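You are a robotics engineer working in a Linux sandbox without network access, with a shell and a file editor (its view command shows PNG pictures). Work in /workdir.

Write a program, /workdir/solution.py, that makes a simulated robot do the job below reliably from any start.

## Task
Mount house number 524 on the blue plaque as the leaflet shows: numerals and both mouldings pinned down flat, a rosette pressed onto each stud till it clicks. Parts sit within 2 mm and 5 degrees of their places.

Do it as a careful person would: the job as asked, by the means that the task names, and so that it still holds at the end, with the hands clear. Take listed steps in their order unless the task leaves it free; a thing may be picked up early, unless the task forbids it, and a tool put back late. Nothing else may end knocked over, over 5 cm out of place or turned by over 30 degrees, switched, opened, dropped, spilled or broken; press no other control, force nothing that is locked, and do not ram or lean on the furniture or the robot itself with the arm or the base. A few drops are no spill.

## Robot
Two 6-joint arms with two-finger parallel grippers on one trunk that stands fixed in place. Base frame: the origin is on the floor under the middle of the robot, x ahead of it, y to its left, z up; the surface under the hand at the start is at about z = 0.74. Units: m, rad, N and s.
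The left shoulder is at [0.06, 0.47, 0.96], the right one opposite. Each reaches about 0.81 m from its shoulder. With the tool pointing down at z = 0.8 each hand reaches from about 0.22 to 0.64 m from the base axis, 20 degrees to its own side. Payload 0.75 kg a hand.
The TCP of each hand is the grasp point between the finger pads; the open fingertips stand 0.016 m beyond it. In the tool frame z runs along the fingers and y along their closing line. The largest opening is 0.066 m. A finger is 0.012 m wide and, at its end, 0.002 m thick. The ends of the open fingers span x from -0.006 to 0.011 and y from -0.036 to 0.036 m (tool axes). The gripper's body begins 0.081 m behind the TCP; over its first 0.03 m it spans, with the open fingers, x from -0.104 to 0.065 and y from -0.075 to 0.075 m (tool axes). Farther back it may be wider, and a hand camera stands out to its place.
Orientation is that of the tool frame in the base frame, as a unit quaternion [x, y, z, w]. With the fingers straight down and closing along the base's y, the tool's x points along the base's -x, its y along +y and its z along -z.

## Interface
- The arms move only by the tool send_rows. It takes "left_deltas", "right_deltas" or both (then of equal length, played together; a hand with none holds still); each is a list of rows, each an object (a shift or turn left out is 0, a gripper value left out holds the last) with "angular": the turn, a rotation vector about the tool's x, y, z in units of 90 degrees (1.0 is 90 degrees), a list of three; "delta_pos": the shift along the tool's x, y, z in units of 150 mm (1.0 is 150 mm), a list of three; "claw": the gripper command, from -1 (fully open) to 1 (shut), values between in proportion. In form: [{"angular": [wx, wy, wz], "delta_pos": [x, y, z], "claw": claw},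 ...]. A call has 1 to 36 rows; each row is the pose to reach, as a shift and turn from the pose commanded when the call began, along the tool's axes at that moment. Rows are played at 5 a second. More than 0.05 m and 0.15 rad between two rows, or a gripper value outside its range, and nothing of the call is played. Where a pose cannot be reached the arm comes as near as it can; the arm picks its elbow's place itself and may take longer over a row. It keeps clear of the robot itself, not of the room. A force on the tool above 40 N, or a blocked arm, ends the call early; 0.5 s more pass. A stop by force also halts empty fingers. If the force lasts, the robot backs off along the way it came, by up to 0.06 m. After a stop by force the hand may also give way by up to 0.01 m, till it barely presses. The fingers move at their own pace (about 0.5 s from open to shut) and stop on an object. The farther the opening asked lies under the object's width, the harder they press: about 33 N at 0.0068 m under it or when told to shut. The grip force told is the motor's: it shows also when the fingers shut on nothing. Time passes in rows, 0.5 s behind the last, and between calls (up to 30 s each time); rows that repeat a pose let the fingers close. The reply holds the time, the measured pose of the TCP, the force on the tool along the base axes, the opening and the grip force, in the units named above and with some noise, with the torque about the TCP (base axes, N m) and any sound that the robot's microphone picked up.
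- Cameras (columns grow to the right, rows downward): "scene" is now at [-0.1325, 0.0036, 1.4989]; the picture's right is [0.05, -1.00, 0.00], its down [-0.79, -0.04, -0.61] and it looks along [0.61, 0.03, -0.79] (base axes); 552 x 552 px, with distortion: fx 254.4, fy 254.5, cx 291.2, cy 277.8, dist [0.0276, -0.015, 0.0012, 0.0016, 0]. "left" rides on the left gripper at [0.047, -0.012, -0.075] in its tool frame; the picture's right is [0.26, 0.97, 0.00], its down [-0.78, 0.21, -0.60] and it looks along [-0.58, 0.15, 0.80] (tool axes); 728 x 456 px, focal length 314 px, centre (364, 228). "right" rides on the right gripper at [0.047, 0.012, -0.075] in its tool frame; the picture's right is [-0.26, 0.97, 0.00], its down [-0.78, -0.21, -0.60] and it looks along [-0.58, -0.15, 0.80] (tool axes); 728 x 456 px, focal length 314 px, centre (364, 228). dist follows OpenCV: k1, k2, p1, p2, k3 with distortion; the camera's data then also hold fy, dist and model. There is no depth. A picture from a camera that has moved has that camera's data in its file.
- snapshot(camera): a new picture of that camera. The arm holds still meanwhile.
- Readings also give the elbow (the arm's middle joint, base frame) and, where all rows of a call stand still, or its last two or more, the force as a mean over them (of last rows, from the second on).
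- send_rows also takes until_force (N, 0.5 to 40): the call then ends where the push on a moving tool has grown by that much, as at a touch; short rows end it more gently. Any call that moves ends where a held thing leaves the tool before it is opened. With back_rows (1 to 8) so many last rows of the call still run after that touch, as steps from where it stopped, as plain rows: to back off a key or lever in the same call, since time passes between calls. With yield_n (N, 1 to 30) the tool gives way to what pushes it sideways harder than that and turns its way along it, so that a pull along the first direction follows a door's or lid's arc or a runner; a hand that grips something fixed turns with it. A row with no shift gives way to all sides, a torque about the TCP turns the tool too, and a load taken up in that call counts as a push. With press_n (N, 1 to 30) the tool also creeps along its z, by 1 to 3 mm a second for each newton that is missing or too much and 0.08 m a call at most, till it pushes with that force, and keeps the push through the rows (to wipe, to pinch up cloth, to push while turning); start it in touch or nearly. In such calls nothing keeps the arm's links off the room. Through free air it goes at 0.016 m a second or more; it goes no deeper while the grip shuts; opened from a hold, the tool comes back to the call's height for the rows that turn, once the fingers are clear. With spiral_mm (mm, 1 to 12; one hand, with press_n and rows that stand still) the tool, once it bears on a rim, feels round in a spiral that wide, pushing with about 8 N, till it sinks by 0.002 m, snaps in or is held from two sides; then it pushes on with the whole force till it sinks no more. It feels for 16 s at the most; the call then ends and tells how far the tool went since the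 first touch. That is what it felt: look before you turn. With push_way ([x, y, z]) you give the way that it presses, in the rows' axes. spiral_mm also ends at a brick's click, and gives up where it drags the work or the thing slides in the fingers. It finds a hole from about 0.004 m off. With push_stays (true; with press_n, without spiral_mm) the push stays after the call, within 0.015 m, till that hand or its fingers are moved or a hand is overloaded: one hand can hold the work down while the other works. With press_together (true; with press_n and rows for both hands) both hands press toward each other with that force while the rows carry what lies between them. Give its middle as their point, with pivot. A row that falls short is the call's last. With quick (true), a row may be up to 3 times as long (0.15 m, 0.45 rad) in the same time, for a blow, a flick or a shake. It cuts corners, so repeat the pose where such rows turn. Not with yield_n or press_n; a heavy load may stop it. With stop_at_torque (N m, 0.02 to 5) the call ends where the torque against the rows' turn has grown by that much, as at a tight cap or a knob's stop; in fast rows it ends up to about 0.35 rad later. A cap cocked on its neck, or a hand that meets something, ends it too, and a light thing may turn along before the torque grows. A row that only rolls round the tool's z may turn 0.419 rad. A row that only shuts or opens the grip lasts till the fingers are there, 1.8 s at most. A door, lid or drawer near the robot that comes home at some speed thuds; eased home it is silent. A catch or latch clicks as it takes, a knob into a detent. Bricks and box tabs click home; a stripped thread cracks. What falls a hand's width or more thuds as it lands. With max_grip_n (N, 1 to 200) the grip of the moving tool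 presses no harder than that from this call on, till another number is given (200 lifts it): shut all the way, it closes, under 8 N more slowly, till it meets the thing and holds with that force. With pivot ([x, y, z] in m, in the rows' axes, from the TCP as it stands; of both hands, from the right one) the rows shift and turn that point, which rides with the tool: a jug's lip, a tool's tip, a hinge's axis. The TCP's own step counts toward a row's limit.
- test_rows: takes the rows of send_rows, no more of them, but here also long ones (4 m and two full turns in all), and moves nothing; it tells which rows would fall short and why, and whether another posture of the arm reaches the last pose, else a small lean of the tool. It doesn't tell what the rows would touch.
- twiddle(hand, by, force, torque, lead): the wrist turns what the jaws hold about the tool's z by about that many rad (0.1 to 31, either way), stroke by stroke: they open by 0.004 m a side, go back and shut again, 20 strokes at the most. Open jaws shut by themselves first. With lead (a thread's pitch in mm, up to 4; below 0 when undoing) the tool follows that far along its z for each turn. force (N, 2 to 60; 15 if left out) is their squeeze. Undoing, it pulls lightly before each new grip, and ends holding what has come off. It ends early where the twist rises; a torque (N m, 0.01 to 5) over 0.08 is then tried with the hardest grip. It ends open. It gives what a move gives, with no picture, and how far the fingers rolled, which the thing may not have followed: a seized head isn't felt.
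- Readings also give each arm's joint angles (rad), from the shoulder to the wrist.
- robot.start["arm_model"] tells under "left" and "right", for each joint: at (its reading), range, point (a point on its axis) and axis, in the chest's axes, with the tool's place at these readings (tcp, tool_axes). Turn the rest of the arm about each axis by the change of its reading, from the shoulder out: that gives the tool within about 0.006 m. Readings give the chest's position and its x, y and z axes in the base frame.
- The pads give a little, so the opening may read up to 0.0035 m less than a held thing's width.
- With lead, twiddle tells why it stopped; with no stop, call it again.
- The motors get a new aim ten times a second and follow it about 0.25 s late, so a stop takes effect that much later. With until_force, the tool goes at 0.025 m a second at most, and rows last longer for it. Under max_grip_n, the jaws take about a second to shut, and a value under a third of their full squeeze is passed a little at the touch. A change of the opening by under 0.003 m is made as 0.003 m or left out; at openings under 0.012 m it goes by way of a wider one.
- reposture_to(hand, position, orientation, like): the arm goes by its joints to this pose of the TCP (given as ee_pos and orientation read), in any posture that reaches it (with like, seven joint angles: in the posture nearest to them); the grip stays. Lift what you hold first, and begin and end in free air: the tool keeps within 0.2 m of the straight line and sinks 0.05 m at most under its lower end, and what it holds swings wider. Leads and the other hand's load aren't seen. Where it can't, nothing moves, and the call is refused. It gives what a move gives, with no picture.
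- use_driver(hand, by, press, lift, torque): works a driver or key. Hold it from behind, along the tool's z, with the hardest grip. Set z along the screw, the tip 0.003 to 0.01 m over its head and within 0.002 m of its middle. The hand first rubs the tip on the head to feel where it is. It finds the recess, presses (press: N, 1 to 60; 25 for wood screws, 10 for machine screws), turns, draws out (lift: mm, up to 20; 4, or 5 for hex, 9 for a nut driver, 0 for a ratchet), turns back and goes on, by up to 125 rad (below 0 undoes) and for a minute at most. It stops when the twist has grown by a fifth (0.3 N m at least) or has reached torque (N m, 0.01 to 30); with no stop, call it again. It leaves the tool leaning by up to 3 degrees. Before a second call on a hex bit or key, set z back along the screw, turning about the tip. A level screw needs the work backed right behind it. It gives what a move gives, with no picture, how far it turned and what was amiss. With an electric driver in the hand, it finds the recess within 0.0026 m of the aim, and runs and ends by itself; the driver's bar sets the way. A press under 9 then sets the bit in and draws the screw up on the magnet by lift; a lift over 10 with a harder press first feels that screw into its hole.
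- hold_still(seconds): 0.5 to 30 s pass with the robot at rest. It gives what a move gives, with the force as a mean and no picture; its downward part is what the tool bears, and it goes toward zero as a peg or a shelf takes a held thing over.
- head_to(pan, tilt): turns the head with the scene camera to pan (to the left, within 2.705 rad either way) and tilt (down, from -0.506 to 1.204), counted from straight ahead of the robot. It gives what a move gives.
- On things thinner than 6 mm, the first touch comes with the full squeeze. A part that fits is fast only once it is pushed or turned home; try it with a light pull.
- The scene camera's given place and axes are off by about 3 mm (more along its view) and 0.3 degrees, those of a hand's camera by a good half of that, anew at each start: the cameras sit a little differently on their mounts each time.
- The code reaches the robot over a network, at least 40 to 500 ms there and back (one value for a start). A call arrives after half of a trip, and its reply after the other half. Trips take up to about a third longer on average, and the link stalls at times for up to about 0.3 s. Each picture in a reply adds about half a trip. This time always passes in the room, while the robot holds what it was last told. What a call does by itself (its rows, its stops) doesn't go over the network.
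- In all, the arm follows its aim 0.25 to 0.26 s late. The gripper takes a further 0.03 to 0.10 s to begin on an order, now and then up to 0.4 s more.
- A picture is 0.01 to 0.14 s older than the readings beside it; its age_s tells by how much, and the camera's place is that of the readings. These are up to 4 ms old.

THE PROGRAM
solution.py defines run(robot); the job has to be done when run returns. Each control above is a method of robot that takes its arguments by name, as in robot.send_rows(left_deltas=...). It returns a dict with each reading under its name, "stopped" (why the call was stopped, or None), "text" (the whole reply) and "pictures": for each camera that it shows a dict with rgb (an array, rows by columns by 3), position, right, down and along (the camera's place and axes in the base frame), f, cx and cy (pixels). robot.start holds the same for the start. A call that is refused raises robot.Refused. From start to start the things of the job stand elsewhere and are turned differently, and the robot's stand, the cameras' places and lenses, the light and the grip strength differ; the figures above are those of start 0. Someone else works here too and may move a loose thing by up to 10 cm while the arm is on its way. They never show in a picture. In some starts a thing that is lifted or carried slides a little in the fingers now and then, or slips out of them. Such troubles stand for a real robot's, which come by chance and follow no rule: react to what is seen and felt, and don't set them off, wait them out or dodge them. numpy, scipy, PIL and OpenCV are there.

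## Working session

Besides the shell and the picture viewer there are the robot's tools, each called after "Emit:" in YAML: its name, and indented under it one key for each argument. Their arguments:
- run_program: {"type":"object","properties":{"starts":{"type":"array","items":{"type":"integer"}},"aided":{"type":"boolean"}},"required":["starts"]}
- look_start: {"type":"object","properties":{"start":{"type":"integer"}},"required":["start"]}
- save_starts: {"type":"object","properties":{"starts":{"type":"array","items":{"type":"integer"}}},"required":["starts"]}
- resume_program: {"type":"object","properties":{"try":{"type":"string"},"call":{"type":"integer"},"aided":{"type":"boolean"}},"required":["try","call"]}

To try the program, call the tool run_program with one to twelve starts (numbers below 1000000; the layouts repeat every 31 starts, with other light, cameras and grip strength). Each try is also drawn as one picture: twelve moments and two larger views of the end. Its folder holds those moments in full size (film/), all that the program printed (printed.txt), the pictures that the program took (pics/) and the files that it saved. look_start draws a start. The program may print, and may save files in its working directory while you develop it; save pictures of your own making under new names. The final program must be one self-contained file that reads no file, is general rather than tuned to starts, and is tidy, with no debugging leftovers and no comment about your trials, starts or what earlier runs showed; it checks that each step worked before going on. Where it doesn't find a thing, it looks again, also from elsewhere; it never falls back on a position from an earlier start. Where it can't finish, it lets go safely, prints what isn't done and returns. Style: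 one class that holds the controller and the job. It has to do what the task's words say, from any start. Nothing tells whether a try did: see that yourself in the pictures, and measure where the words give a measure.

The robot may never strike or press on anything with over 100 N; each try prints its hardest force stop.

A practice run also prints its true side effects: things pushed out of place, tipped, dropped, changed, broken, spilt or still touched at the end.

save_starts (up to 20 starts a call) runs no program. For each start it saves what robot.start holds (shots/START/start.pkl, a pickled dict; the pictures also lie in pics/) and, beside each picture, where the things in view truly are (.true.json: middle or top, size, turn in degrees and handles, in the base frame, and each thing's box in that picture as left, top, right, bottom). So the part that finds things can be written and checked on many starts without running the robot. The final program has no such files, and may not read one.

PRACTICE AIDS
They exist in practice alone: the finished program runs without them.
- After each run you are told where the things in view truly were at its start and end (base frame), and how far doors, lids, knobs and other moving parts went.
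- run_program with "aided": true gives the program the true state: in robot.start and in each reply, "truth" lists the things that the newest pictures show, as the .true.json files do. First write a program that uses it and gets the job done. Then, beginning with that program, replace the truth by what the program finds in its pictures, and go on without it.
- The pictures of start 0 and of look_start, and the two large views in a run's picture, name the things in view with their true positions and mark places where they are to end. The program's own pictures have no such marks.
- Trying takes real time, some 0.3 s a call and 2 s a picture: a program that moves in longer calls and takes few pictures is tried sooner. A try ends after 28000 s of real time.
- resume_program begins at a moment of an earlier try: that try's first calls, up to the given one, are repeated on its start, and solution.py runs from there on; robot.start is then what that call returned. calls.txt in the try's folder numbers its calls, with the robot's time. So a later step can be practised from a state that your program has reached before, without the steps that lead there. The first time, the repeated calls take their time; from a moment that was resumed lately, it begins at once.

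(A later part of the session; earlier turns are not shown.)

Emit:
run_program:
  starts: [25,28,29,6]
  aided: true

```text
start 25: the program ran to its end; ended at 1473 s after 806 calls; force stops 1, the hardest at 40 N; side effects: none; picture: runs/033_start25/film.png
truly, at the start (base frame, m): blue house plaque middle [0.46, 0.041, 0.752], turned 150.0 degrees; numeral five middle [0.597, 0.272, 0.755], turned -87.0 degrees; numeral two middle [0.485, 0.302, 0.755], turned -87.0 degrees; numeral four middle [0.588, 0.428, 0.755], turned -87.0 degrees; gold moulding middle [0.562, -0.311, 0.755], turned -4.0 degrees; gold moulding middle [0.558, -0.366, 0.755], turned -4.0 degrees; gold rosette middle [0.466, -0.434, 0.75], turned 86.0 degrees; gold rosette middle [0.524, -0.439, 0.75], turned 86.0 degrees; gold rosette middle [0.582, -0.443, 0.75], turned 86.0 degrees; gold rosette middle [0.64, -0.447, 0.75], turned 86.0 degrees; trim tray middle [0.557, -0.381, 0.747], turned -94.0 degrees; orange t-shirt middle [0.497, -0.64, 0.775], its own corners (two of the hem, then the upper outer ends) [[0.416, -0.635, 0.742], [0.492, -0.617, 0.741], [0.513, -0.738, 0.741], [0.436, -0.567, 0.743]], the middle of its top edge [0.589, -0.693, 0.742], 17% lying open; numeral three middle [0.481, 0.385, 0.755], turned -87.0 degrees; numeral tray middle [0.538, 0.347, 0.747], turned -87.0 degrees
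truly, at the end (base frame, m): blue house plaque middle [0.336, 0.111, 0.752], turned 117.0 degrees; numeral five middle [0.379, 0.054, 0.76], turned 117.0 degrees; numeral two middle [0.347, 0.117, 0.76], turned 117.0 degrees; numeral four middle [0.315, 0.179, 0.76], turned 117.0 degrees; gold moulding middle [0.305, 0.093, 0.769], turned -64.0 degrees; gold moulding middle [0.392, 0.14, 0.76], turned 117.0 degrees; gold rosette middle [0.37, -0.029, 0.765], turned 152.0 degrees; gold rosette middle [0.628, -0.133, 0.75], turned 83.0 degrees; gold rosette middle [0.324, 0.262, 0.765], turned 144.0 degrees; gold rosette middle [0.452, 0.013, 0.765], turned -110.0 degrees; orange t-shirt middle [0.497, -0.64, 0.775], its own corners (two of the hem, then the upper outer ends) [[0.416, -0.635, 0.742], [0.492, -0.617, 0.741], [0.513, -0.738, 0.741], [0.436, -0.567, 0.743]], the middle of its top edge [0.589, -0.693, 0.742], 17% lying open; numeral three middle [0.48, 0.385, 0.755], turned -87.0 degrees; numeral tray middle [0.538, 0.347, 0.747], turned -87.0 degrees; trim tray middle [0.557, -0.381, 0.747], turned -94.0 degrees; numeral seven middle [0.593, 0.35, 0.755], turned -87.0 degrees
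numeral 5: TEST DROP; trying again
numeral 2: TEST DROP tilted; trying again
numeral 4: TEST DROP; trying again
lower moulding: TEST DROP; trying again
lower moulding: the part is no longer where it was; trying again
lower moulding: not seated; trying again
lower moulding: the part is no longer where it was; trying again
lower moulding: the part is no longer where it was; trying again
upper moulding: TEST DROP; trying again
upper moulding: the part is no longer where it was; trying again
lower left rosette: TEST DROP tilted; trying again
lower right rosette: stopped in row 1 (left hand): the force on the tool passed its limit at 40 N (the readings are from after the stop); the commanded pose is now the measured one; trying again
lower right rosette: TEST DROP tilted; trying again
upper left rosette: TEST DROP; trying again
upper right rosette: no grip reaches both the part and its place; trying again
upper right rosette: no grip reaches both the part and its place; trying again
upper right rosette: no grip reaches both the part and its place; trying again
upper right rosette: no grip reaches both the part and its place; trying again
upper right rosette: no grip reaches both the part and its place; trying again
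upper right rosette: no grip reaches both the part and its place; trying again
upper right rosette: no grip reaches both the part and its place; trying again
upper right rosette: no grip reaches both the part and its place; trying again
upper right rosette: no grip reaches both the part and its place; trying again
upper right rosette: no grip reaches both the part and its place; trying again
upper right rosette: no grip reaches both the part and its place; trying again
upper right rosette: no grip reaches both the part and its place; trying again
Not done: upper right rosette

start 28: the program ran to its end; ended at 3014 s after 1422 calls; force stops 6, the hardest at 42 N; side effects: hn rosette3 on the floor; picture: runs/033_start28/film.png
truly, at the start (base frame, m): blue house plaque middle [0.502, -0.047, 0.752], turned 179.0 degrees; numeral five middle [0.579, 0.245, 0.755], turned -88.0 degrees; numeral two middle [0.468, 0.276, 0.755], turned -88.0 degrees; numeral four middle [0.574, 0.4, 0.755], turned -88.0 degrees; gold moulding middle [0.574, -0.311, 0.755], turned 2.0 degrees; gold moulding middle [0.576, -0.366, 0.755], turned 2.0 degrees; gold rosette middle [0.492, -0.445, 0.75], turned 92.0 degrees; gold rosette middle [0.55, -0.442, 0.75], turned 92.0 degrees; gold rosette middle [0.608, -0.44, 0.75], turned 92.0 degrees; gold rosette middle [0.666, -0.438, 0.75], turned 92.0 degrees; trim tray middle [0.576, -0.381, 0.747], turned -88.0 degrees; numeral tray middle [0.522, 0.32, 0.747], turned -88.0 degrees; numeral three middle [0.465, 0.36, 0.755], turned -88.0 degrees; numeral seven middle [0.577, 0.323, 0.755], turned -88.0 degrees; orange t-shirt middle [0.497, -0.64, 0.775], its own corners (two of the hem, then the upper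 outer ends) [[0.416, -0.635, 0.742], [0.492, -0.617, 0.741], [0.513, -0.738, 0.741], [0.436, -0.567, 0.743]], the middle of its top edge [0.589, -0.693, 0.742], 17% lying open
truly, at the end (base frame, m): blue house plaque middle [0.312, 0.11, 0.752], turned 106.0 degrees; numeral five middle [0.343, 0.045, 0.76], turned 106.0 degrees; numeral two middle [0.324, 0.113, 0.76], turned 106.0 degrees; numeral four middle [0.304, 0.18, 0.76], turned 106.0 degrees; gold moulding middle [0.275, 0.098, 0.76], turned 106.0 degrees; gold moulding middle [0.372, 0.127, 0.76], turned -74.0 degrees; gold rosette middle [0.407, -0.009, 0.765], turned -13.0 degrees; gold rosette middle [0.329, 0.26, 0.765], turned 138.0 degrees; gold rosette middle [0.318, -0.034, 0.765], turned 172.0 degrees; orange t-shirt middle [0.495, -0.652, 0.769], its own corners (two of the hem, then the upper outer ends) [[0.416, -0.635, 0.742], [0.491, -0.617, 0.742], [0.513, -0.738, 0.741], [0.436, -0.567, 0.743]], the middle of its top edge [0.589, -0.693, 0.742], 18% lying open; numeral three middle [0.474, 0.352, 0.755], turned -86.0 degrees; trim tray middle [0.582, -0.376, 0.747], turned -89.0 degrees; numeral tray middle [0.533, 0.316, 0.747], turned -86.0 degrees; numeral seven middle [0.587, 0.319, 0.755], turned -86.0 degrees
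s are from after the stop); the commanded pose is now the measured one; trying again
numeral 2: stopped in row 3 (left hand): the force on the tool passed its limit at 42 N (the readings are from after the stop); the commanded pose is now the measured one; trying again
numeral 2: stopped in row 3 (left hand): the force on the tool passed its limit at 40 N (the readings are from after the stop); the commanded pose is now the measured one; trying again
numeral 2: the grip missed the part; trying again
numeral 4: TEST DROP tilted; trying again
lower moulding: stopped in row 8 (right hand): the held thing left the tool; the commanded pose is now the measured one; trying again
lower moulding: TEST DROP; trying again
lower moulding: stopped in row 1 (left hand): the held thing left the tool; the commanded pose is now the measured one; trying again
lower moulding: stopped in row 6 (left hand): the force on the tool passed its limit at 40 N (the readings are from after the stop); the commanded pose is now the measured one; trying again
lower moulding: the part is no longer where it was; trying again
lower moulding: the grip missed the part; trying again
lower moulding: stopped in row 9 (right hand): the held thing left the tool; the commanded pose is now the measured one; trying again
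lower moulding: the part is no longer where it was; trying again
upper moulding: TEST DROP; trying again
lower left rosette: TEST DROP tilted; trying again
lower right rosette: TEST DROP; trying again
upper left rosette: TEST DROP tilted; trying again
upper right rosette: stopped in row 2 (right hand): the force on the tool passed its limit at 40 N (the readings are from after the stop); the commanded pose is now the measured one; trying again
upper right rosette: TEST DROP tilted; trying again
upper right rosette: the part is not to be found; trying again
upper right rosette: the part is not to be found; trying again
upper right rosette: the part is not to be found; trying again
upper right rosette: the part is no longer where it was; trying again
upper right rosette: the part is no longer where it was; trying again
upper right rosette: the part is no longer where it was; trying again
upper right rosette: the part is no longer where it was; trying again
upper right rosette: the part is no longer where it was; trying again
upper right rosette: the part is no longer where it was; trying again
upper right rosette: the part is not to be found; trying again
Not done: upper right rosette

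start 29: the program ran to its end; ended at 1369 s after 629 calls; force stops 0; side effects: none; picture: runs/033_start29/film.png
truly, at the start (base frame, m): blue house plaque middle [0.467, -0.07, 0.752], turned -32.0 degrees; numeral five middle [0.538, 0.203, 0.755], turned -114.0 degrees; numeral two middle [0.452, 0.281, 0.755], turned -114.0 degrees; numeral four middle [0.601, 0.346, 0.755], turned -114.0 degrees; gold moulding middle [0.597, -0.366, 0.755], turned -6.0 degrees; gold moulding middle [0.591, -0.42, 0.755], turned -6.0 degrees; gold rosette middle [0.497, -0.486, 0.75], turned 84.0 degrees; gold rosette middle [0.555, -0.492, 0.75], turned 84.0 degrees; gold rosette middle [0.613, -0.498, 0.75], turned 84.0 degrees; gold rosette middle [0.67, -0.504, 0.75], turned 84.0 degrees; numeral tray middle [0.519, 0.297, 0.747], turned -114.0 degrees; numeral seven middle [0.569, 0.275, 0.755], turned -114.0 degrees; trim tray middle [0.59, -0.435, 0.747], turned -96.0 degrees; numeral three middle [0.486, 0.357, 0.755], turned -114.0 degrees
truly, at the end (base frame, m): blue house plaque middle [0.37, 0.011, 0.752], turned -61.0 degrees; numeral five middle [0.326, 0.067, 0.76], turned -62.0 degrees; numeral two middle [0.36, 0.005, 0.76], turned -62.0 degrees; numeral four middle [0.393, -0.056, 0.76], turned -61.0 degrees; gold moulding middle [0.313, -0.013, 0.769], turned 119.0 degrees; gold moulding middle [0.404, 0.03, 0.76], turned 119.0 degrees; gold rosette middle [0.497, -0.487, 0.75], turned 84.0 degrees; gold rosette middle [0.555, -0.493, 0.75], turned 84.0 degrees; gold rosette middle [0.613, -0.499, 0.75], turned 84.0 degrees; gold rosette middle [0.67, -0.505, 0.75], turned 84.0 degrees; orange t-shirt middle [0.497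, -0.69, 0.775], its own corners (two of the hem, then the upper outer ends) [[0.416, -0.685, 0.742], [0.492, -0.667, 0.741], [0.513, -0.788, 0.741], [0.436, -0.617, 0.743]], the middle of its top edge [0.589, -0.743, 0.742], 17% lying open; numeral three middle [0.486, 0.357, 0.755], turned -114.0 degrees; trim tray middle [0.59, -0.437, 0.747], turned -96.0 degrees; numeral tray middle [0.519, 0.297, 0.747], turned -114.0 degrees; numeral seven middle [0.569, 0.275, 0.755], turned -114.0 degrees
numeral 5: TEST DROP; trying again
numeral 2: TEST DROP tilted; trying again
numeral 4: TEST DROP; trying again
upper moulding: TEST DROP; trying again
upper moulding: the part is no longer where it was; trying again
upper moulding: the part is no longer where it was; trying again
lower moulding: the part is no longer where it was; trying again
lower moulding: TEST DROP; trying again
lower moulding: the grip missed the part; trying again
lower moulding: the grip missed the part; trying again
lower moulding: out of reach; trying again
lower moulding: the grip missed the part; trying again
lower moulding: the part is no longer where it was; trying again
lower moulding: the part is no longer where it was; trying again
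lower moulding: the grip missed the part; trying again
lower moulding: the part is no longer where it was; trying again
lower moulding: the grip missed the part; trying again
lower moulding: not seated; trying again
Not done: lower moulding, upper left rosette, upper right rosette, lower left rosette, lower right rosette

start 6: the program ran to its end; ended at 1520 s after 807 calls; force stops 0; side effects: none; picture: runs/033_start6/film.png
truly, at the start (base frame, m): blue house plaque middle [0.445, 0.036, 0.752], turned 66.0 degrees; numeral five middle [0.564, 0.309, 0.755], turned -90.0 degrees; numeral two middle [0.454, 0.345, 0.755], turned -90.0 degrees; numeral four middle [0.564, 0.465, 0.755], turned -90.0 degrees; gold moulding middle [0.599, -0.258, 0.755], turned -6.0 degrees; gold moulding middle [0.593, -0.312, 0.755], turned -6.0 degrees; gold rosette middle [0.499, -0.378, 0.75], turned 84.0 degrees; gold rosette middle [0.557, -0.384, 0.75], turned 84.0 degrees; gold rosette middle [0.614, -0.39, 0.75], turned 84.0 degrees; gold rosette middle [0.672, -0.396, 0.75], turned 84.0 degrees; trim tray middle [0.592, -0.327, 0.747], turned -96.0 degrees; numeral tray middle [0.509, 0.387, 0.747], turned -90.0 degrees; numeral three middle [0.454, 0.429, 0.755], turned -90.0 degrees; numeral seven middle [0.564, 0.387, 0.755], turned -90.0 degrees
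truly, at the end (base frame, m): blue house plaque middle [0.293, 0.094, 0.752], turned 97.0 degrees; numeral five middle [0.314, 0.026, 0.76], turned 97.0 degrees; numeral two middle [0.304, 0.095, 0.76], turned 97.0 degrees; numeral four middle [0.295, 0.165, 0.76], turned 97.0 degrees; gold moulding middle [0.355, 0.102, 0.76], turned 97.0 degrees; gold moulding middle [0.254, 0.089, 0.76], turned 98.0 degrees; gold rosette middle [0.241, 0.228, 0.765], turned 156.0 degrees; gold rosette middle [0.368, -0.038, 0.765], turned -83.0 degrees; gold rosette middle [0.332, 0.24, 0.765], turned -172.0 degrees; gold rosette middle [0.277, -0.049, 0.765], turned -150.0 degrees; orange t-shirt middle [0.497, -0.59, 0.775], its own corners (two of the hem, then the upper outer ends) [[0.416, -0.585, 0.742], [0.492, -0.567, 0.741], [0.513, -0.688, 0.741], [0.436, -0.517, 0.743]], the middle of its top edge [0.589, -0.643, 0.742], 17% lying open; numeral three middle [0.454, 0.429, 0.755], turned -90.0 degrees; numeral tray middle [0.509, 0.387, 0.747], turned -90.0 degrees; numeral seven middle [0.564, 0.387, 0.755], turned -90.0 degrees; trim tray middle [0.59, -0.317, 0.747], turned -99.0 degrees
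numeral 5: TEST DROP tilted; trying again
numeral 5: the grip missed the part; trying again
numeral 2: TEST DROP tilted; trying again
numeral 4: TEST DROP tilted; trying again
lower moulding: TEST DROP; trying again
lower moulding: the part is no longer where it was; trying again
lower moulding: the part is no longer where it was; trying again
upper moulding: TEST DROP; trying again
upper moulding: the part is no longer where it was; trying again
upper moulding: the part is no longer where it was; trying again
lower right rosette: TEST DROP tilted; trying again
upper right rosette: TEST DROP tilted; trying again
upper right rosette: the part is no longer where it was; trying again
lower left rosette: TEST DROP tilted; trying again
upper left rosette: TEST DROP tilted; trying again
House number 524 is mounted.
```

```bash
cd /workdir; awk '/===== lower moulding/{f=1} /===== upper moulding/{f=0} f' runs/033_start25/notes.txt | grep -v "creep\|plaque [lr]\|sink\|glide\|offered" | cut -c1-200 | head -70
```

```text
 212 ===== lower moulding t 393.3
 215   spot sup 0.87 n 293 sides [ 13   8 143 129] [ 558.2 -365.8  761.6    0.     0.1  176.2]
 215 drag right [0.14  0.046] [-0.021 -0.077] expect [403.2 -63.4 177.8]
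 227 grip right 13 placer right lean 8 tilt 0 strain 0.16 0.32
 229   refine pick sup 0.99 n 332 sides [  8   8 159 159] [ 557.6 -365.2  761.7    0.3    0.   176.1] d [ 0.6 -0.6  0.1 -0.  -0.2 -0. ]
 232   refine pick sup 0.91 n 206 sides [  0   8 107  92] [ 557.6 -365.1  762.4    0.3    0.2  176.1] d [ 0.  -0.1  0.7  0.1 -0.  -0.1]
 233   hold right err [ 0.2  0.1  0.  -0.   0.1 -0.1]
 234   gap 0.0112 F [-0.1, -0.9, 5.0]
 236   load sup 0.98 [ 0  8 95 27] [-0.4  0.1 -0.7 -0.   0.1 -0. ] gap 0.0112
 239 >> lower moulding: TEST DROP; trying again 
 239 recover
 243   spot sup 0.99 n 183 sides [  0   0  83 100] [ 382.  -160.   751.6   -0.9    9.9  177.2]
 243   TRUTH ('gold moulding', [0.457, -0.163, 0.75], -3.0, 180) mine tilt 6
 243 grip right 11 placer right lean 8 tilt 6 strain 0.26 0.42
 246   recognise sup 0.66 n 221 sides [  0   1 107 113] [ 381.9 -159.1  754.7   -1.9    9.7  177.3] tilt 6 [(6, 0.66, 0.72), (92, 0.66, 0.21), (174, 0.65, -0.21), (88, 0.66, 0.27)]
 246   spot sup 0.95 n 313 sides [  8   0 148 157] [ 454.3 -162.8  753.2   -0.5    5.2  177.5]
 246   TRUTH ('gold moulding', [0.457, -0.163, 0.75], -3.0, 180) mine tilt 3
 246 >> lower moulding: the part is no longer where it was; trying again 
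 246 recover
 249   spot sup 1.00 n 334 sides [ 15   8 158 159] [ 456.7 -164.4  737.9   -4.  -179.7    6.7]
 249   TRUTH ('gold moulding', [0.457, -0.163, 0.75], -3.0, 180) mine tilt 176
 249 grip right 120 placer left lean 180 tilt 176 strain 0.06 inf
 252   recognise sup 0.99 n 332 sides [  8   8 157 161] [ 457.5 -163.6  748.6    0.8    4.5  177.3] tilt 3 [(177, 0.99, 0.96), (92, 0.94, 0.51), (3, 0.99, 0.99), (89, 0.94, 0.49)]
 252 grip right 11 placer right lean 8 tilt 0 strain 0.18 0.42
 256   recognise sup 0.99 n 333 sides [ 16   5 159 159] [ 456.  -163.6  740.2   -4.1 -178.8    5.9] tilt 176 [(4, 0.99, 1.05), (94, 0.95, 0.45), (176, 0.99, 1.27), (78, 0.94, 0.52)]
 256 grip right 120 placer left lean 180 tilt 176 strain 0.06 inf
 259   recognise sup 0.99 n 332 sides [ 10   7 160 155] [ 457.2 -163.8  739.4   -3.9 -179.2    5.6] tilt 176 [(176, 0.99, 1.23), (91, 0.95, 0.58), (3, 0.99, 0.99), (89, 0.94, 0.49)]
 262   refine pick sup 0.85 n 150 sides [ 0  7 86 57] [ 457.2 -164.3  738.8   -4.  -179.2    6. ] d [-0.  -0.4  0.7  0.2 -0.   0. ]
 263   hold right err [ 0.2  0.3 -1.3 -0.2  0.  -0.1]
 264   gap 0.0112 F [-6.8, -4.0, 4.8]
 266   load sup 0.94 [ 0  6 44 64] [-0.4 -0.2  0.5  0.  -0.5  0.3] gap 0.0112
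 266 handover right offer [420.   60.  960.  -42.2 125.4  91.5] grip 5 q [ 0.67  0.7   1.2   1.47  0.88 -0.79] [0.46 0.72 1.66 1.93 1.49 1.59]
 269   load sup 0.82 [ 0  0 53 53] [-0.5 -1.   4.1  0.1 -0.7  0. ] gap 0.0112
 277   hold left err [ 1.1 -0.3 -0.8  0.1 -0.2  0.3]
 278   gap 0.0112 F [-5.0, 3.0, 2.9]
 283   load sup 0.76 [ 7  0 69 27] [-7.1  0.5  0.1 -0.   0.  -0.2] gap 0.0112
 287   load sup 0.95 [ 6  0 98 22] [-7.3  1.3 -1.4  0.1  0.8  0.1] gap 0.0112
 290   load sup 0.88 [ 7  0 87 29] [-7.2  1.4 -0.8  0.   0.5  0.1] gap 0.0112
 294   load sup 0.99 [  7   0 100  29] [-7.3  1.5 -1.7  0.1  0.5 -0. ] gap 0.0112
 299   refine judge sup 0.90 n 305 sides [  0   0 151 154] [408.   -9.6 775.5   0.8   0.  178.2] d [ 0.  -0.3  5.7  0.  -0.5  0.8]
 301   refine judge sup 0.82 n 276 sides [  1   0 127 148] [408.3  -9.1 774.7  -0.5   0.  178.1] d [-0.  -0.4  4.9  0.   0.3  0.6]
 301 >> lower moulding: not seated; trying again 
 301 grip right 13 placer right lean 8 tilt 0 strain 0.33 0.33
 304   recognise sup 0.91 n 306 sides [  0   0 150 156] [408.1 -10.6 776.9  -0.   -0.1 178.2] tilt 0 [(0, 0.91, 0.97), (90, 0.77, 0.32), (180, 0.9, 0.05), (90, 0.69, -0.03)]
 304   spot sup 0.89 n 300 sides [  3   1 147 150] [382.  -10.3 775.5  -1.6  -4.9 178.3]
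 304   TRUTH ('gold moulding', [0.396, -0.01, 0.769], 178.0, 0) mine tilt 3
 304 grip right 13 placer right lean 8 tilt 0 strain 0.2 0.33
 306   recognise sup 0.90 n 304 sides [  0   3 150 153] [381.8 -10.1 778.8  -3.1  -4.9 178.3] tilt 4 [(4, 0.9, 0.96), (82, 0.9, 0.49), (177, 0.89, 0.04), (99, 0.91, 0.4)]
 306   spot sup 0.90 n 301 sides [  0   1 150 150] [382.4 -10.5 775.3  -1.3  -6.  178.1]
 306   TRUTH ('gold moulding', [0.396, -0.01, 0.769], 178.0, 0) mine tilt 4
 306 >> lower moulding: the part is no longer where it was; trying again 
 306 recover
 309   spot sup 0.88 n 267 sides [  0   8 144 115] [406.4  -9.7 770.    4.3   3.6 178.4]
 309   TRUTH ('gold moulding', [0.396, -0.01, 0.769], 178.0, 0) mine tilt 4
 309 grip right 3 placer right lean 0 tilt 0 strain 0.71 0.73
 313   recognise sup 0.71 n 180 sides [  0   0 105  75] [405.8 -10.1 771.3   4.8   3.6 178.3] tilt 4 [(4, 0.71, 0.77), (96, 0.75, 0.35), (176, 0.73, 0.24), (84, 0.74, 0.5)]
 313   spot sup 0.90 n 181 sides [ 1  0 96 84] [441.3 -11.1 777.3  -3.4   4.9 178.1]
 313   TRUTH ('gold moulding', [0.396, -0.01, 0.769], 178.0, 0) mine tilt 4
 313 >> lower moulding: the part is no longer where it was; trying again 
 313 recover
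 318   spot sup 0.88 n 269 sides [  0   8 144 117] [407.8  -9.7 770.3   4.9   3.4 178.4]
 318   TRUTH ('gold moulding', [0.396, -0.01, 0.769], 178.0, 0) mine tilt 4
 318 grip right 48 placer right lean 0 tilt 0 strain 0.07 0.08
 321   recognise sup 0.96 n 322 sides [  2   8 158 158] [401.6 -10.5 776.8   1.9  -2.1 178.1] tilt 2 [(2, 0.96, 1.02), (83, 0.93, 0.52), (179, 0.95, 0.56), (98, 0.93, 0.23)]
 324   refine pick sup 0.95 n 268 sides [  0   8 136 126] [400.9 -10.9 776.9   1.6  -5.  177.9] d [ 0.7  0.3  0.1 -1.9  0.1 -0. ]
 325   hold right err [-0.7  0.5  0.  -0.  -0.1 -0.2]
 326   gap 0.0112 F [3.4, 3.8, 6.4]
 328   load sup 0.91 [  0   8 119  72] [ 0.8 -0.4 -0.1 -0.   0.7  0. ] gap 0.0112
 330   load sup 0.90 [  0   7 108  50] [ 0.7  0.4 -4.1 -0.   0.6  0.1] gap 0.0112
 333   load sup 0.92 [  0   7 121  71] [ 0.7  0.3 -3.9 -0.   2.1  0.4] gap 0.0112
```

```bash
cd /workdir; awk '/===== upper moulding/{f=1} f' runs/033_start29/notes.txt | grep -v "creep\|plaque [lr]\|glide\|offered\|recover\|  load\|wiggle" | cut -c1-200 | sed -n '10,110p'
```

```text
 225   gap 0.0111 F [-4.0, -0.8, 5.0]
 230 >> upper moulding: TEST DROP; trying again 
 234   spot sup 0.96 n 159 sides [ 0  0 77 82] [ 432.3 -196.4  764.9   -3.7   -0.4    6.8]
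 234   TRUTH ('gold moulding', [0.495, -0.184, 0.765], 6.0, 90) mine tilt 4
 234 grip right 3 placer right lean 0 tilt 0 strain 0.01 0.06
 237   recognise sup 0.67 n 225 sides [  1   0 115 110] [ 431.9 -194.9  763.2   -7.3   -0.3    6.8] tilt 7 [(7, 0.67, 0.73), (88, 0.69, 0.3), (176, 0.66, -0.2), (93, 0.68, 0.19)]
 237   spot sup 0.91 n 296 sides [  2   0 148 148] [ 488.  -188.6  763.8    3.4   -0.7    7.1]
 237   TRUTH ('gold moulding', [0.495, -0.184, 0.765], 6.0, 90) mine tilt 3
 237 >> upper moulding: the part is no longer where it was; trying again 
 241   spot sup 0.90 n 302 sides [ 14  15 162 119] [ 496.5 -191.5  759.5   92.8    4.8    5.5]
 241   TRUTH ('gold moulding', [0.495, -0.184, 0.765], 6.0, 90) mine tilt 93
 241 drag left [-0.14   0.046] [-0.031  0.116] expect [366.3  21.3 -60.4]
 247     sink [ 0.6 -0.8 -1. ] [ 0.6 -0.8 -1. ]
 254 grip right 66 placer left lean 90 tilt 93 strain 0.26 inf
 259   recognise sup 0.79 n 204 sides [  0   2 128  75] [465.5 -76.7 762.5  92.2   7.    5.8] tilt 92 [(92, 0.79, 0.97), (175, 0.64, 0.16), (88, 0.79, 0.83), (5, 0.67, 0.67)]
 259   spot sup 0.80 n 149 sides [ 0  0 87 62] [519.6 -61.9 754.    2.4   0.7   8. ]
 259   TRUTH ('gold moulding', [0.468, -0.069, 0.765], 8.0, 90) mine tilt 3
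 259 >> upper moulding: the part is no longer where it was; trying again 
 264   spot sup 1.00 n 273 sides [ 14   0 133 126] [ 593.4 -422.9  759.     1.3   -0.8  174.2]
 264   TRUTH ('gold moulding', [0.591, -0.421, 0.755], -6.0, 0) mine tilt 1
 264 drag left [-0.14   0.046] [-0.   -0.12] expect [372.4 -98.8 -56.3]
 270     sink [-2.4  1.6 -1.2] [-2.4  1.6 -1.2]
 277 grip right 12 placer right lean 0 tilt 0 strain 0.0 0.05
 282   recognise sup 0.98 n 330 sides [ 14   8 158 158] [ 593.7 -418.1  762.7    0.4    1.   174.9] tilt 1 [(1, 0.98, 1.04), (84, 0.95, 0.51), (178, 0.99, 0.13), (97, 0.94, 0.14)]
 285   refine pick sup 0.86 n 196 sides [ 0  8 98 90] [ 593.7 -417.8  762.7    0.5    2.   174.8] d [-0.  -0.3  0.1  0.7 -0.1 -0.1]
 286     sink [-3.7 -1.6 -2.3] [-3.7 -1.6 -2.3]
 286   hold right err [ 3.6 -1.9  2.3  0.2  0.7  0.1]
 287   gap 0.0111 F [-12.3, -0.8, 2.6]
 300   standing sup 0.91 [ 0  0 81 17] [-9.4  0.1 -3.7 -0.   4.2  0.5]
 310   standing sup 0.92 [ 0  0 73 25] [-9.4  0.3 -3.6 -0.   5.6  0.4]
 324   refine judge sup 0.99 n 310 sides [  0   8 152 150] [410.6 -74.  769.9  -0.3  -0.4 -64.9] d [ 0.  -0.2  0.1 -0.  -0.5 -0.1]
 324 >> upper moulding: mounted 
 324 ===== lower moulding t 687.9
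 326   spot sup 1.00 n 169 sides [ 0  0 84 85] [ 426.8 -197.5  765.5   -3.4    0.8    3.6]
 326   TRUTH ('gold moulding', [0.461, -0.191, 0.765], 3.0, 90) mine tilt 3
 326 grip right 3 placer right lean 0 tilt 0 strain 0.01 0.05
 329   recognise sup 0.79 n 266 sides [  2   0 136 129] [ 426.3 -195.1  764.7   -8.1    0.4    3.8] tilt 8 [(8, 0.79, 0.85), (87, 0.8, 0.57), (177, 0.78, 0.03), (94, 0.79, 0.32)]
 329   spot sup 0.90 n 303 sides [  8   0 149 146] [ 450.2 -198.4  767.    87.9    2.2    3.9]
 329   TRUTH ('gold moulding', [0.461, -0.191, 0.765], 3.0, 90) mine tilt 88
 329 >> lower moulding: the part is no longer where it was; trying again 
 333   spot sup 0.64 n 215 sides [  8  13 161  39] [ 460.5 -194.8  772.     3.9    2.1    3.6]
 333   TRUTH ('gold moulding', [0.461, -0.191, 0.765], 3.0, 90) mine tilt 4
 333 grip right 3 placer right lean 0 tilt 4 strain 0.06 0.05
 336   recognise sup 0.97 n 325 sides [  8  10 160 147] [ 461.4 -197.6  766.6   90.5    4.3    1.6] tilt 91 [(7, 0.95, 1.01), (91, 0.97, 1.41), (174, 0.94, 0.09), (90, 0.97, 0.48)]
 336 drag right [ 0.14  -0.046] [0.   0.17] expect [354.   72.7 -60.7]
 342     sink [-0.7 -0.3 -1.1] [-0.7 -0.3 -1.1]
 350 grip right 166 placer left lean 90 tilt 91 strain 0.13 inf
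 353   recognise sup 0.98 n 329 sides [  8  14 154 153] [466.1 -28.6 763.3  88.2  10.3   9.5] tilt 89 [(89, 0.98, 1.48), (177, 0.97, 0.11), (92, 0.98, 0.51), (4, 0.97, 0.97)]
 356   refine pick sup 0.94 n 266 sides [  6   0 136 124] [466.7 -29.  762.5  86.2  10.    9.8] d [ 0.4 -0.9  0.5 -2.1 -0.   0.1]
 358     sink [-0.8  0.2  1.6] [0.1 1.3 1.2]
 358   hold right err [-0.5  1.2 -1.2 -0.2  0.  -0.4]
 359   gap 0.0097 F [-8.2, -9.2, 3.3]
 361 handover right offer [340.   60.  960.   38.   62.4  98.9] grip 14 q [ 1.05  0.44  1.33 -0.09  0.92 -0.91] [ 0.57  0.65  1.3   1.13  1.59 -0.68]
 371   hold left err [-0.   2.2  0.1 -0.4  0.1 -0. ]
 372   gap 0.0111 F [4.4, -2.0, 3.3]
 379 !! ['heard: thud']
 380 >> lower moulding: TEST DROP; trying again 
 386   spot sup 0.73 n 248 sides [  0   0  93 155] [287.4  27.7 764.8   3.1   3.6 124.2]
 386   TRUTH ('gold moulding', [0.289, 0.035, 0.75], 123.0, 180) mine tilt 4
 386 grip right 3 placer right lean 0 tilt 0 strain 0.04 0.15
 389   recognise sup 0.89 n 300 sides [  1   1 146 152] [290.8  26.3 762.4   2.7   8.2 123.9] tilt 7 [(7, 0.89, 0.95), (95, 0.75, 0.29), (172, 0.88, 0.23), (85, 0.73, 0.29)]
 389   spot sup 0.81 n 271 sides [  2   3 114 155] [289.8  27.4 761.9  -4.5   3.6 123.3]
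 389   TRUTH ('gold moulding', [0.289, 0.035, 0.75], 123.0, 180) mine tilt 5
 392   refine pick sup 0.85 n 197 sides [  7   0  81 110] [289.4  26.9 764.8  -2.    6.1 123.6] d [-0.4  0.7  2.9  2.7 -0.9  0.4]
 394     sink [0.9 0.8 4.8] [1.1 1.  4.5]
 397     sink [ 1.9 -0.2  4.1] [2.9 1.5 4.3]
 398   hold right err [ 0.7 -2.6 -6.4  0.3 -0.   0.1]
 399   gap 0.0 F [1.6, 4.7, -6.0]
 399 >> lower moulding: the grip missed the part; trying again 
 404   spot sup 0.76 n 257 sides [  0   8  95 155] [282.4  34.6 760.2   6.6   3.8 125.2]
 404   TRUTH ('gold moulding', [0.288, 0.034, 0.75], 124.0, 180) mine tilt 6
 404 grip right 4 placer right lean 8 tilt 6 strain 0.43 0.21
 406   recognise sup 0.83 n 279 sides [  0   8 127 144] [283.8  33.8 752.9   2.1   1.4 124.2] tilt 2 [(2, 0.83, 0.89), (97, 0.82, 0.65), (178, 0.86, 0.54), (83, 0.82, 0.39)]
 406   spot sup 0.88 n 299 sides [  7   8 138 148] [284.1  32.9 752.2  -1.5   0.3 124.1]
 406   TRUTH ('gold moulding', [0.288, 0.034, 0.75], 124.0, 180) mine tilt 1
 409   refine pick sup 0.72 n 164 sides [ 5  0 68 93] [286.   30.4 758.5   0.1   6.8 123.7] d [-3.3 -0.2  6.2  5.3  1.3 -0.2]
 411     sink [-0.6  4.3 10.6] [-0.2  4.8 10.4]
 414     sink [ 3.1  4.1 10.1] [ 3.2  4.  10. ]
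 415   hold right err [ -2.7  -3.1 -14.1   0.5  -0.1  -0.2]
 416   gap 0.0 F [0.7, 0.1, -5.4]
 416 >> lower moulding: the grip missed the part; trying again 
 421   spot None
 421   TRUTH ('gold moulding', [0.288, 0.034, 0.75], 124.0, 180) mine tilt None
 423   spot None
 423   TRUTH ('gold moulding', [0.288, 0.034, 0.75], 124.0, 180) mine tilt None
 425   spot None
 425   TRUTH ('gold moulding', [0.288, 0.034, 0.75], 124.0, 180) mine tilt None
 427   spot sup 0.66 n 223 sides [  8   9 114  92] [283.9  31.8 751.1   3.1   2.  125.1]
 427   TRUTH ('gold moulding', [0.288, 0.034, 0.75], 124.0, 180) mine tilt 3
 427 grip right 39 placer right lean 0 tilt 0 strain 0.45 0.16
 430   recognise sup 0.72 n 244 sides [  7   9 120 112] [284.5  34.1 751.8   0.9   4.  124.1] tilt 3 [(3, 0.72, 0.78), (96, 0.76, -0.04), (177, 0.73, 0.48), (85, 0.76, 0.36)]
 433   refine pick sup 0.61 n 110 sides [ 7  0 52 51] [284.2  33.6 752.7   3.7   8.8 124. ] d [-0.3  0.6  0.9  4.5 -0.1  0.1]
 433 >> lower moulding: out of reach; trying again 
 437   spot None
 437   TRUTH ('gold moulding', [0.288, 0.034, 0.75], 124.0, 180) mine tilt None
 439   spot None
 439   TRUTH ('gold moulding', [0.288, 0.034, 0.75], 124.0, 180) mine tilt None
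 441   spot None
 441   TRUTH ('gold moulding', [0.288, 0.034, 0.75], 124.0, 180) mine tilt None
 443   spot sup 0.65 n 220 sides [ 11   9 111  93] [284.9  30.4 751.5   4.6   1.1 125.5]
 443   TRUTH ('gold moulding', [0.288, 0.034, 0.75], 124.0, 180) mine tilt 4
```

```bash
cd /workdir; ls; cat mk.sh; wc -l src/*
```

```text
base_explore.py
build.sh
common.py
core.py
core_old.py
dev.py
expA.py
expB.py
expC.py
expD.py
expE.py
expF.py
expG.py
expH.py
expI.py
expJ.py
expK.py
main.py
mk.sh
pics
runs
shapes0.py
shots
solution.py
src
src_029
src_033
start0
tmp
#!/bin/bash
# mk.sh [final | extra files]
cd /workdir; cat src/a_head.py src/b_arm.py src/c_see.py src/d_job.py > main.py
if [ "$1" = final ]; then cp main.py solution.py; else cat main.py src/z_dev.py "$@" > solution.py; fi
python3 -c "import ast;ast.parse(open('solution.py').read())"; python3 -m pyflakes main.py 2>/dev/null
   278 src/a_head.py
   308 src/b_arm.py
   424 src/c_see.py
   721 src/d_job.py
    89 src/z_dev.py
  1820 total
```

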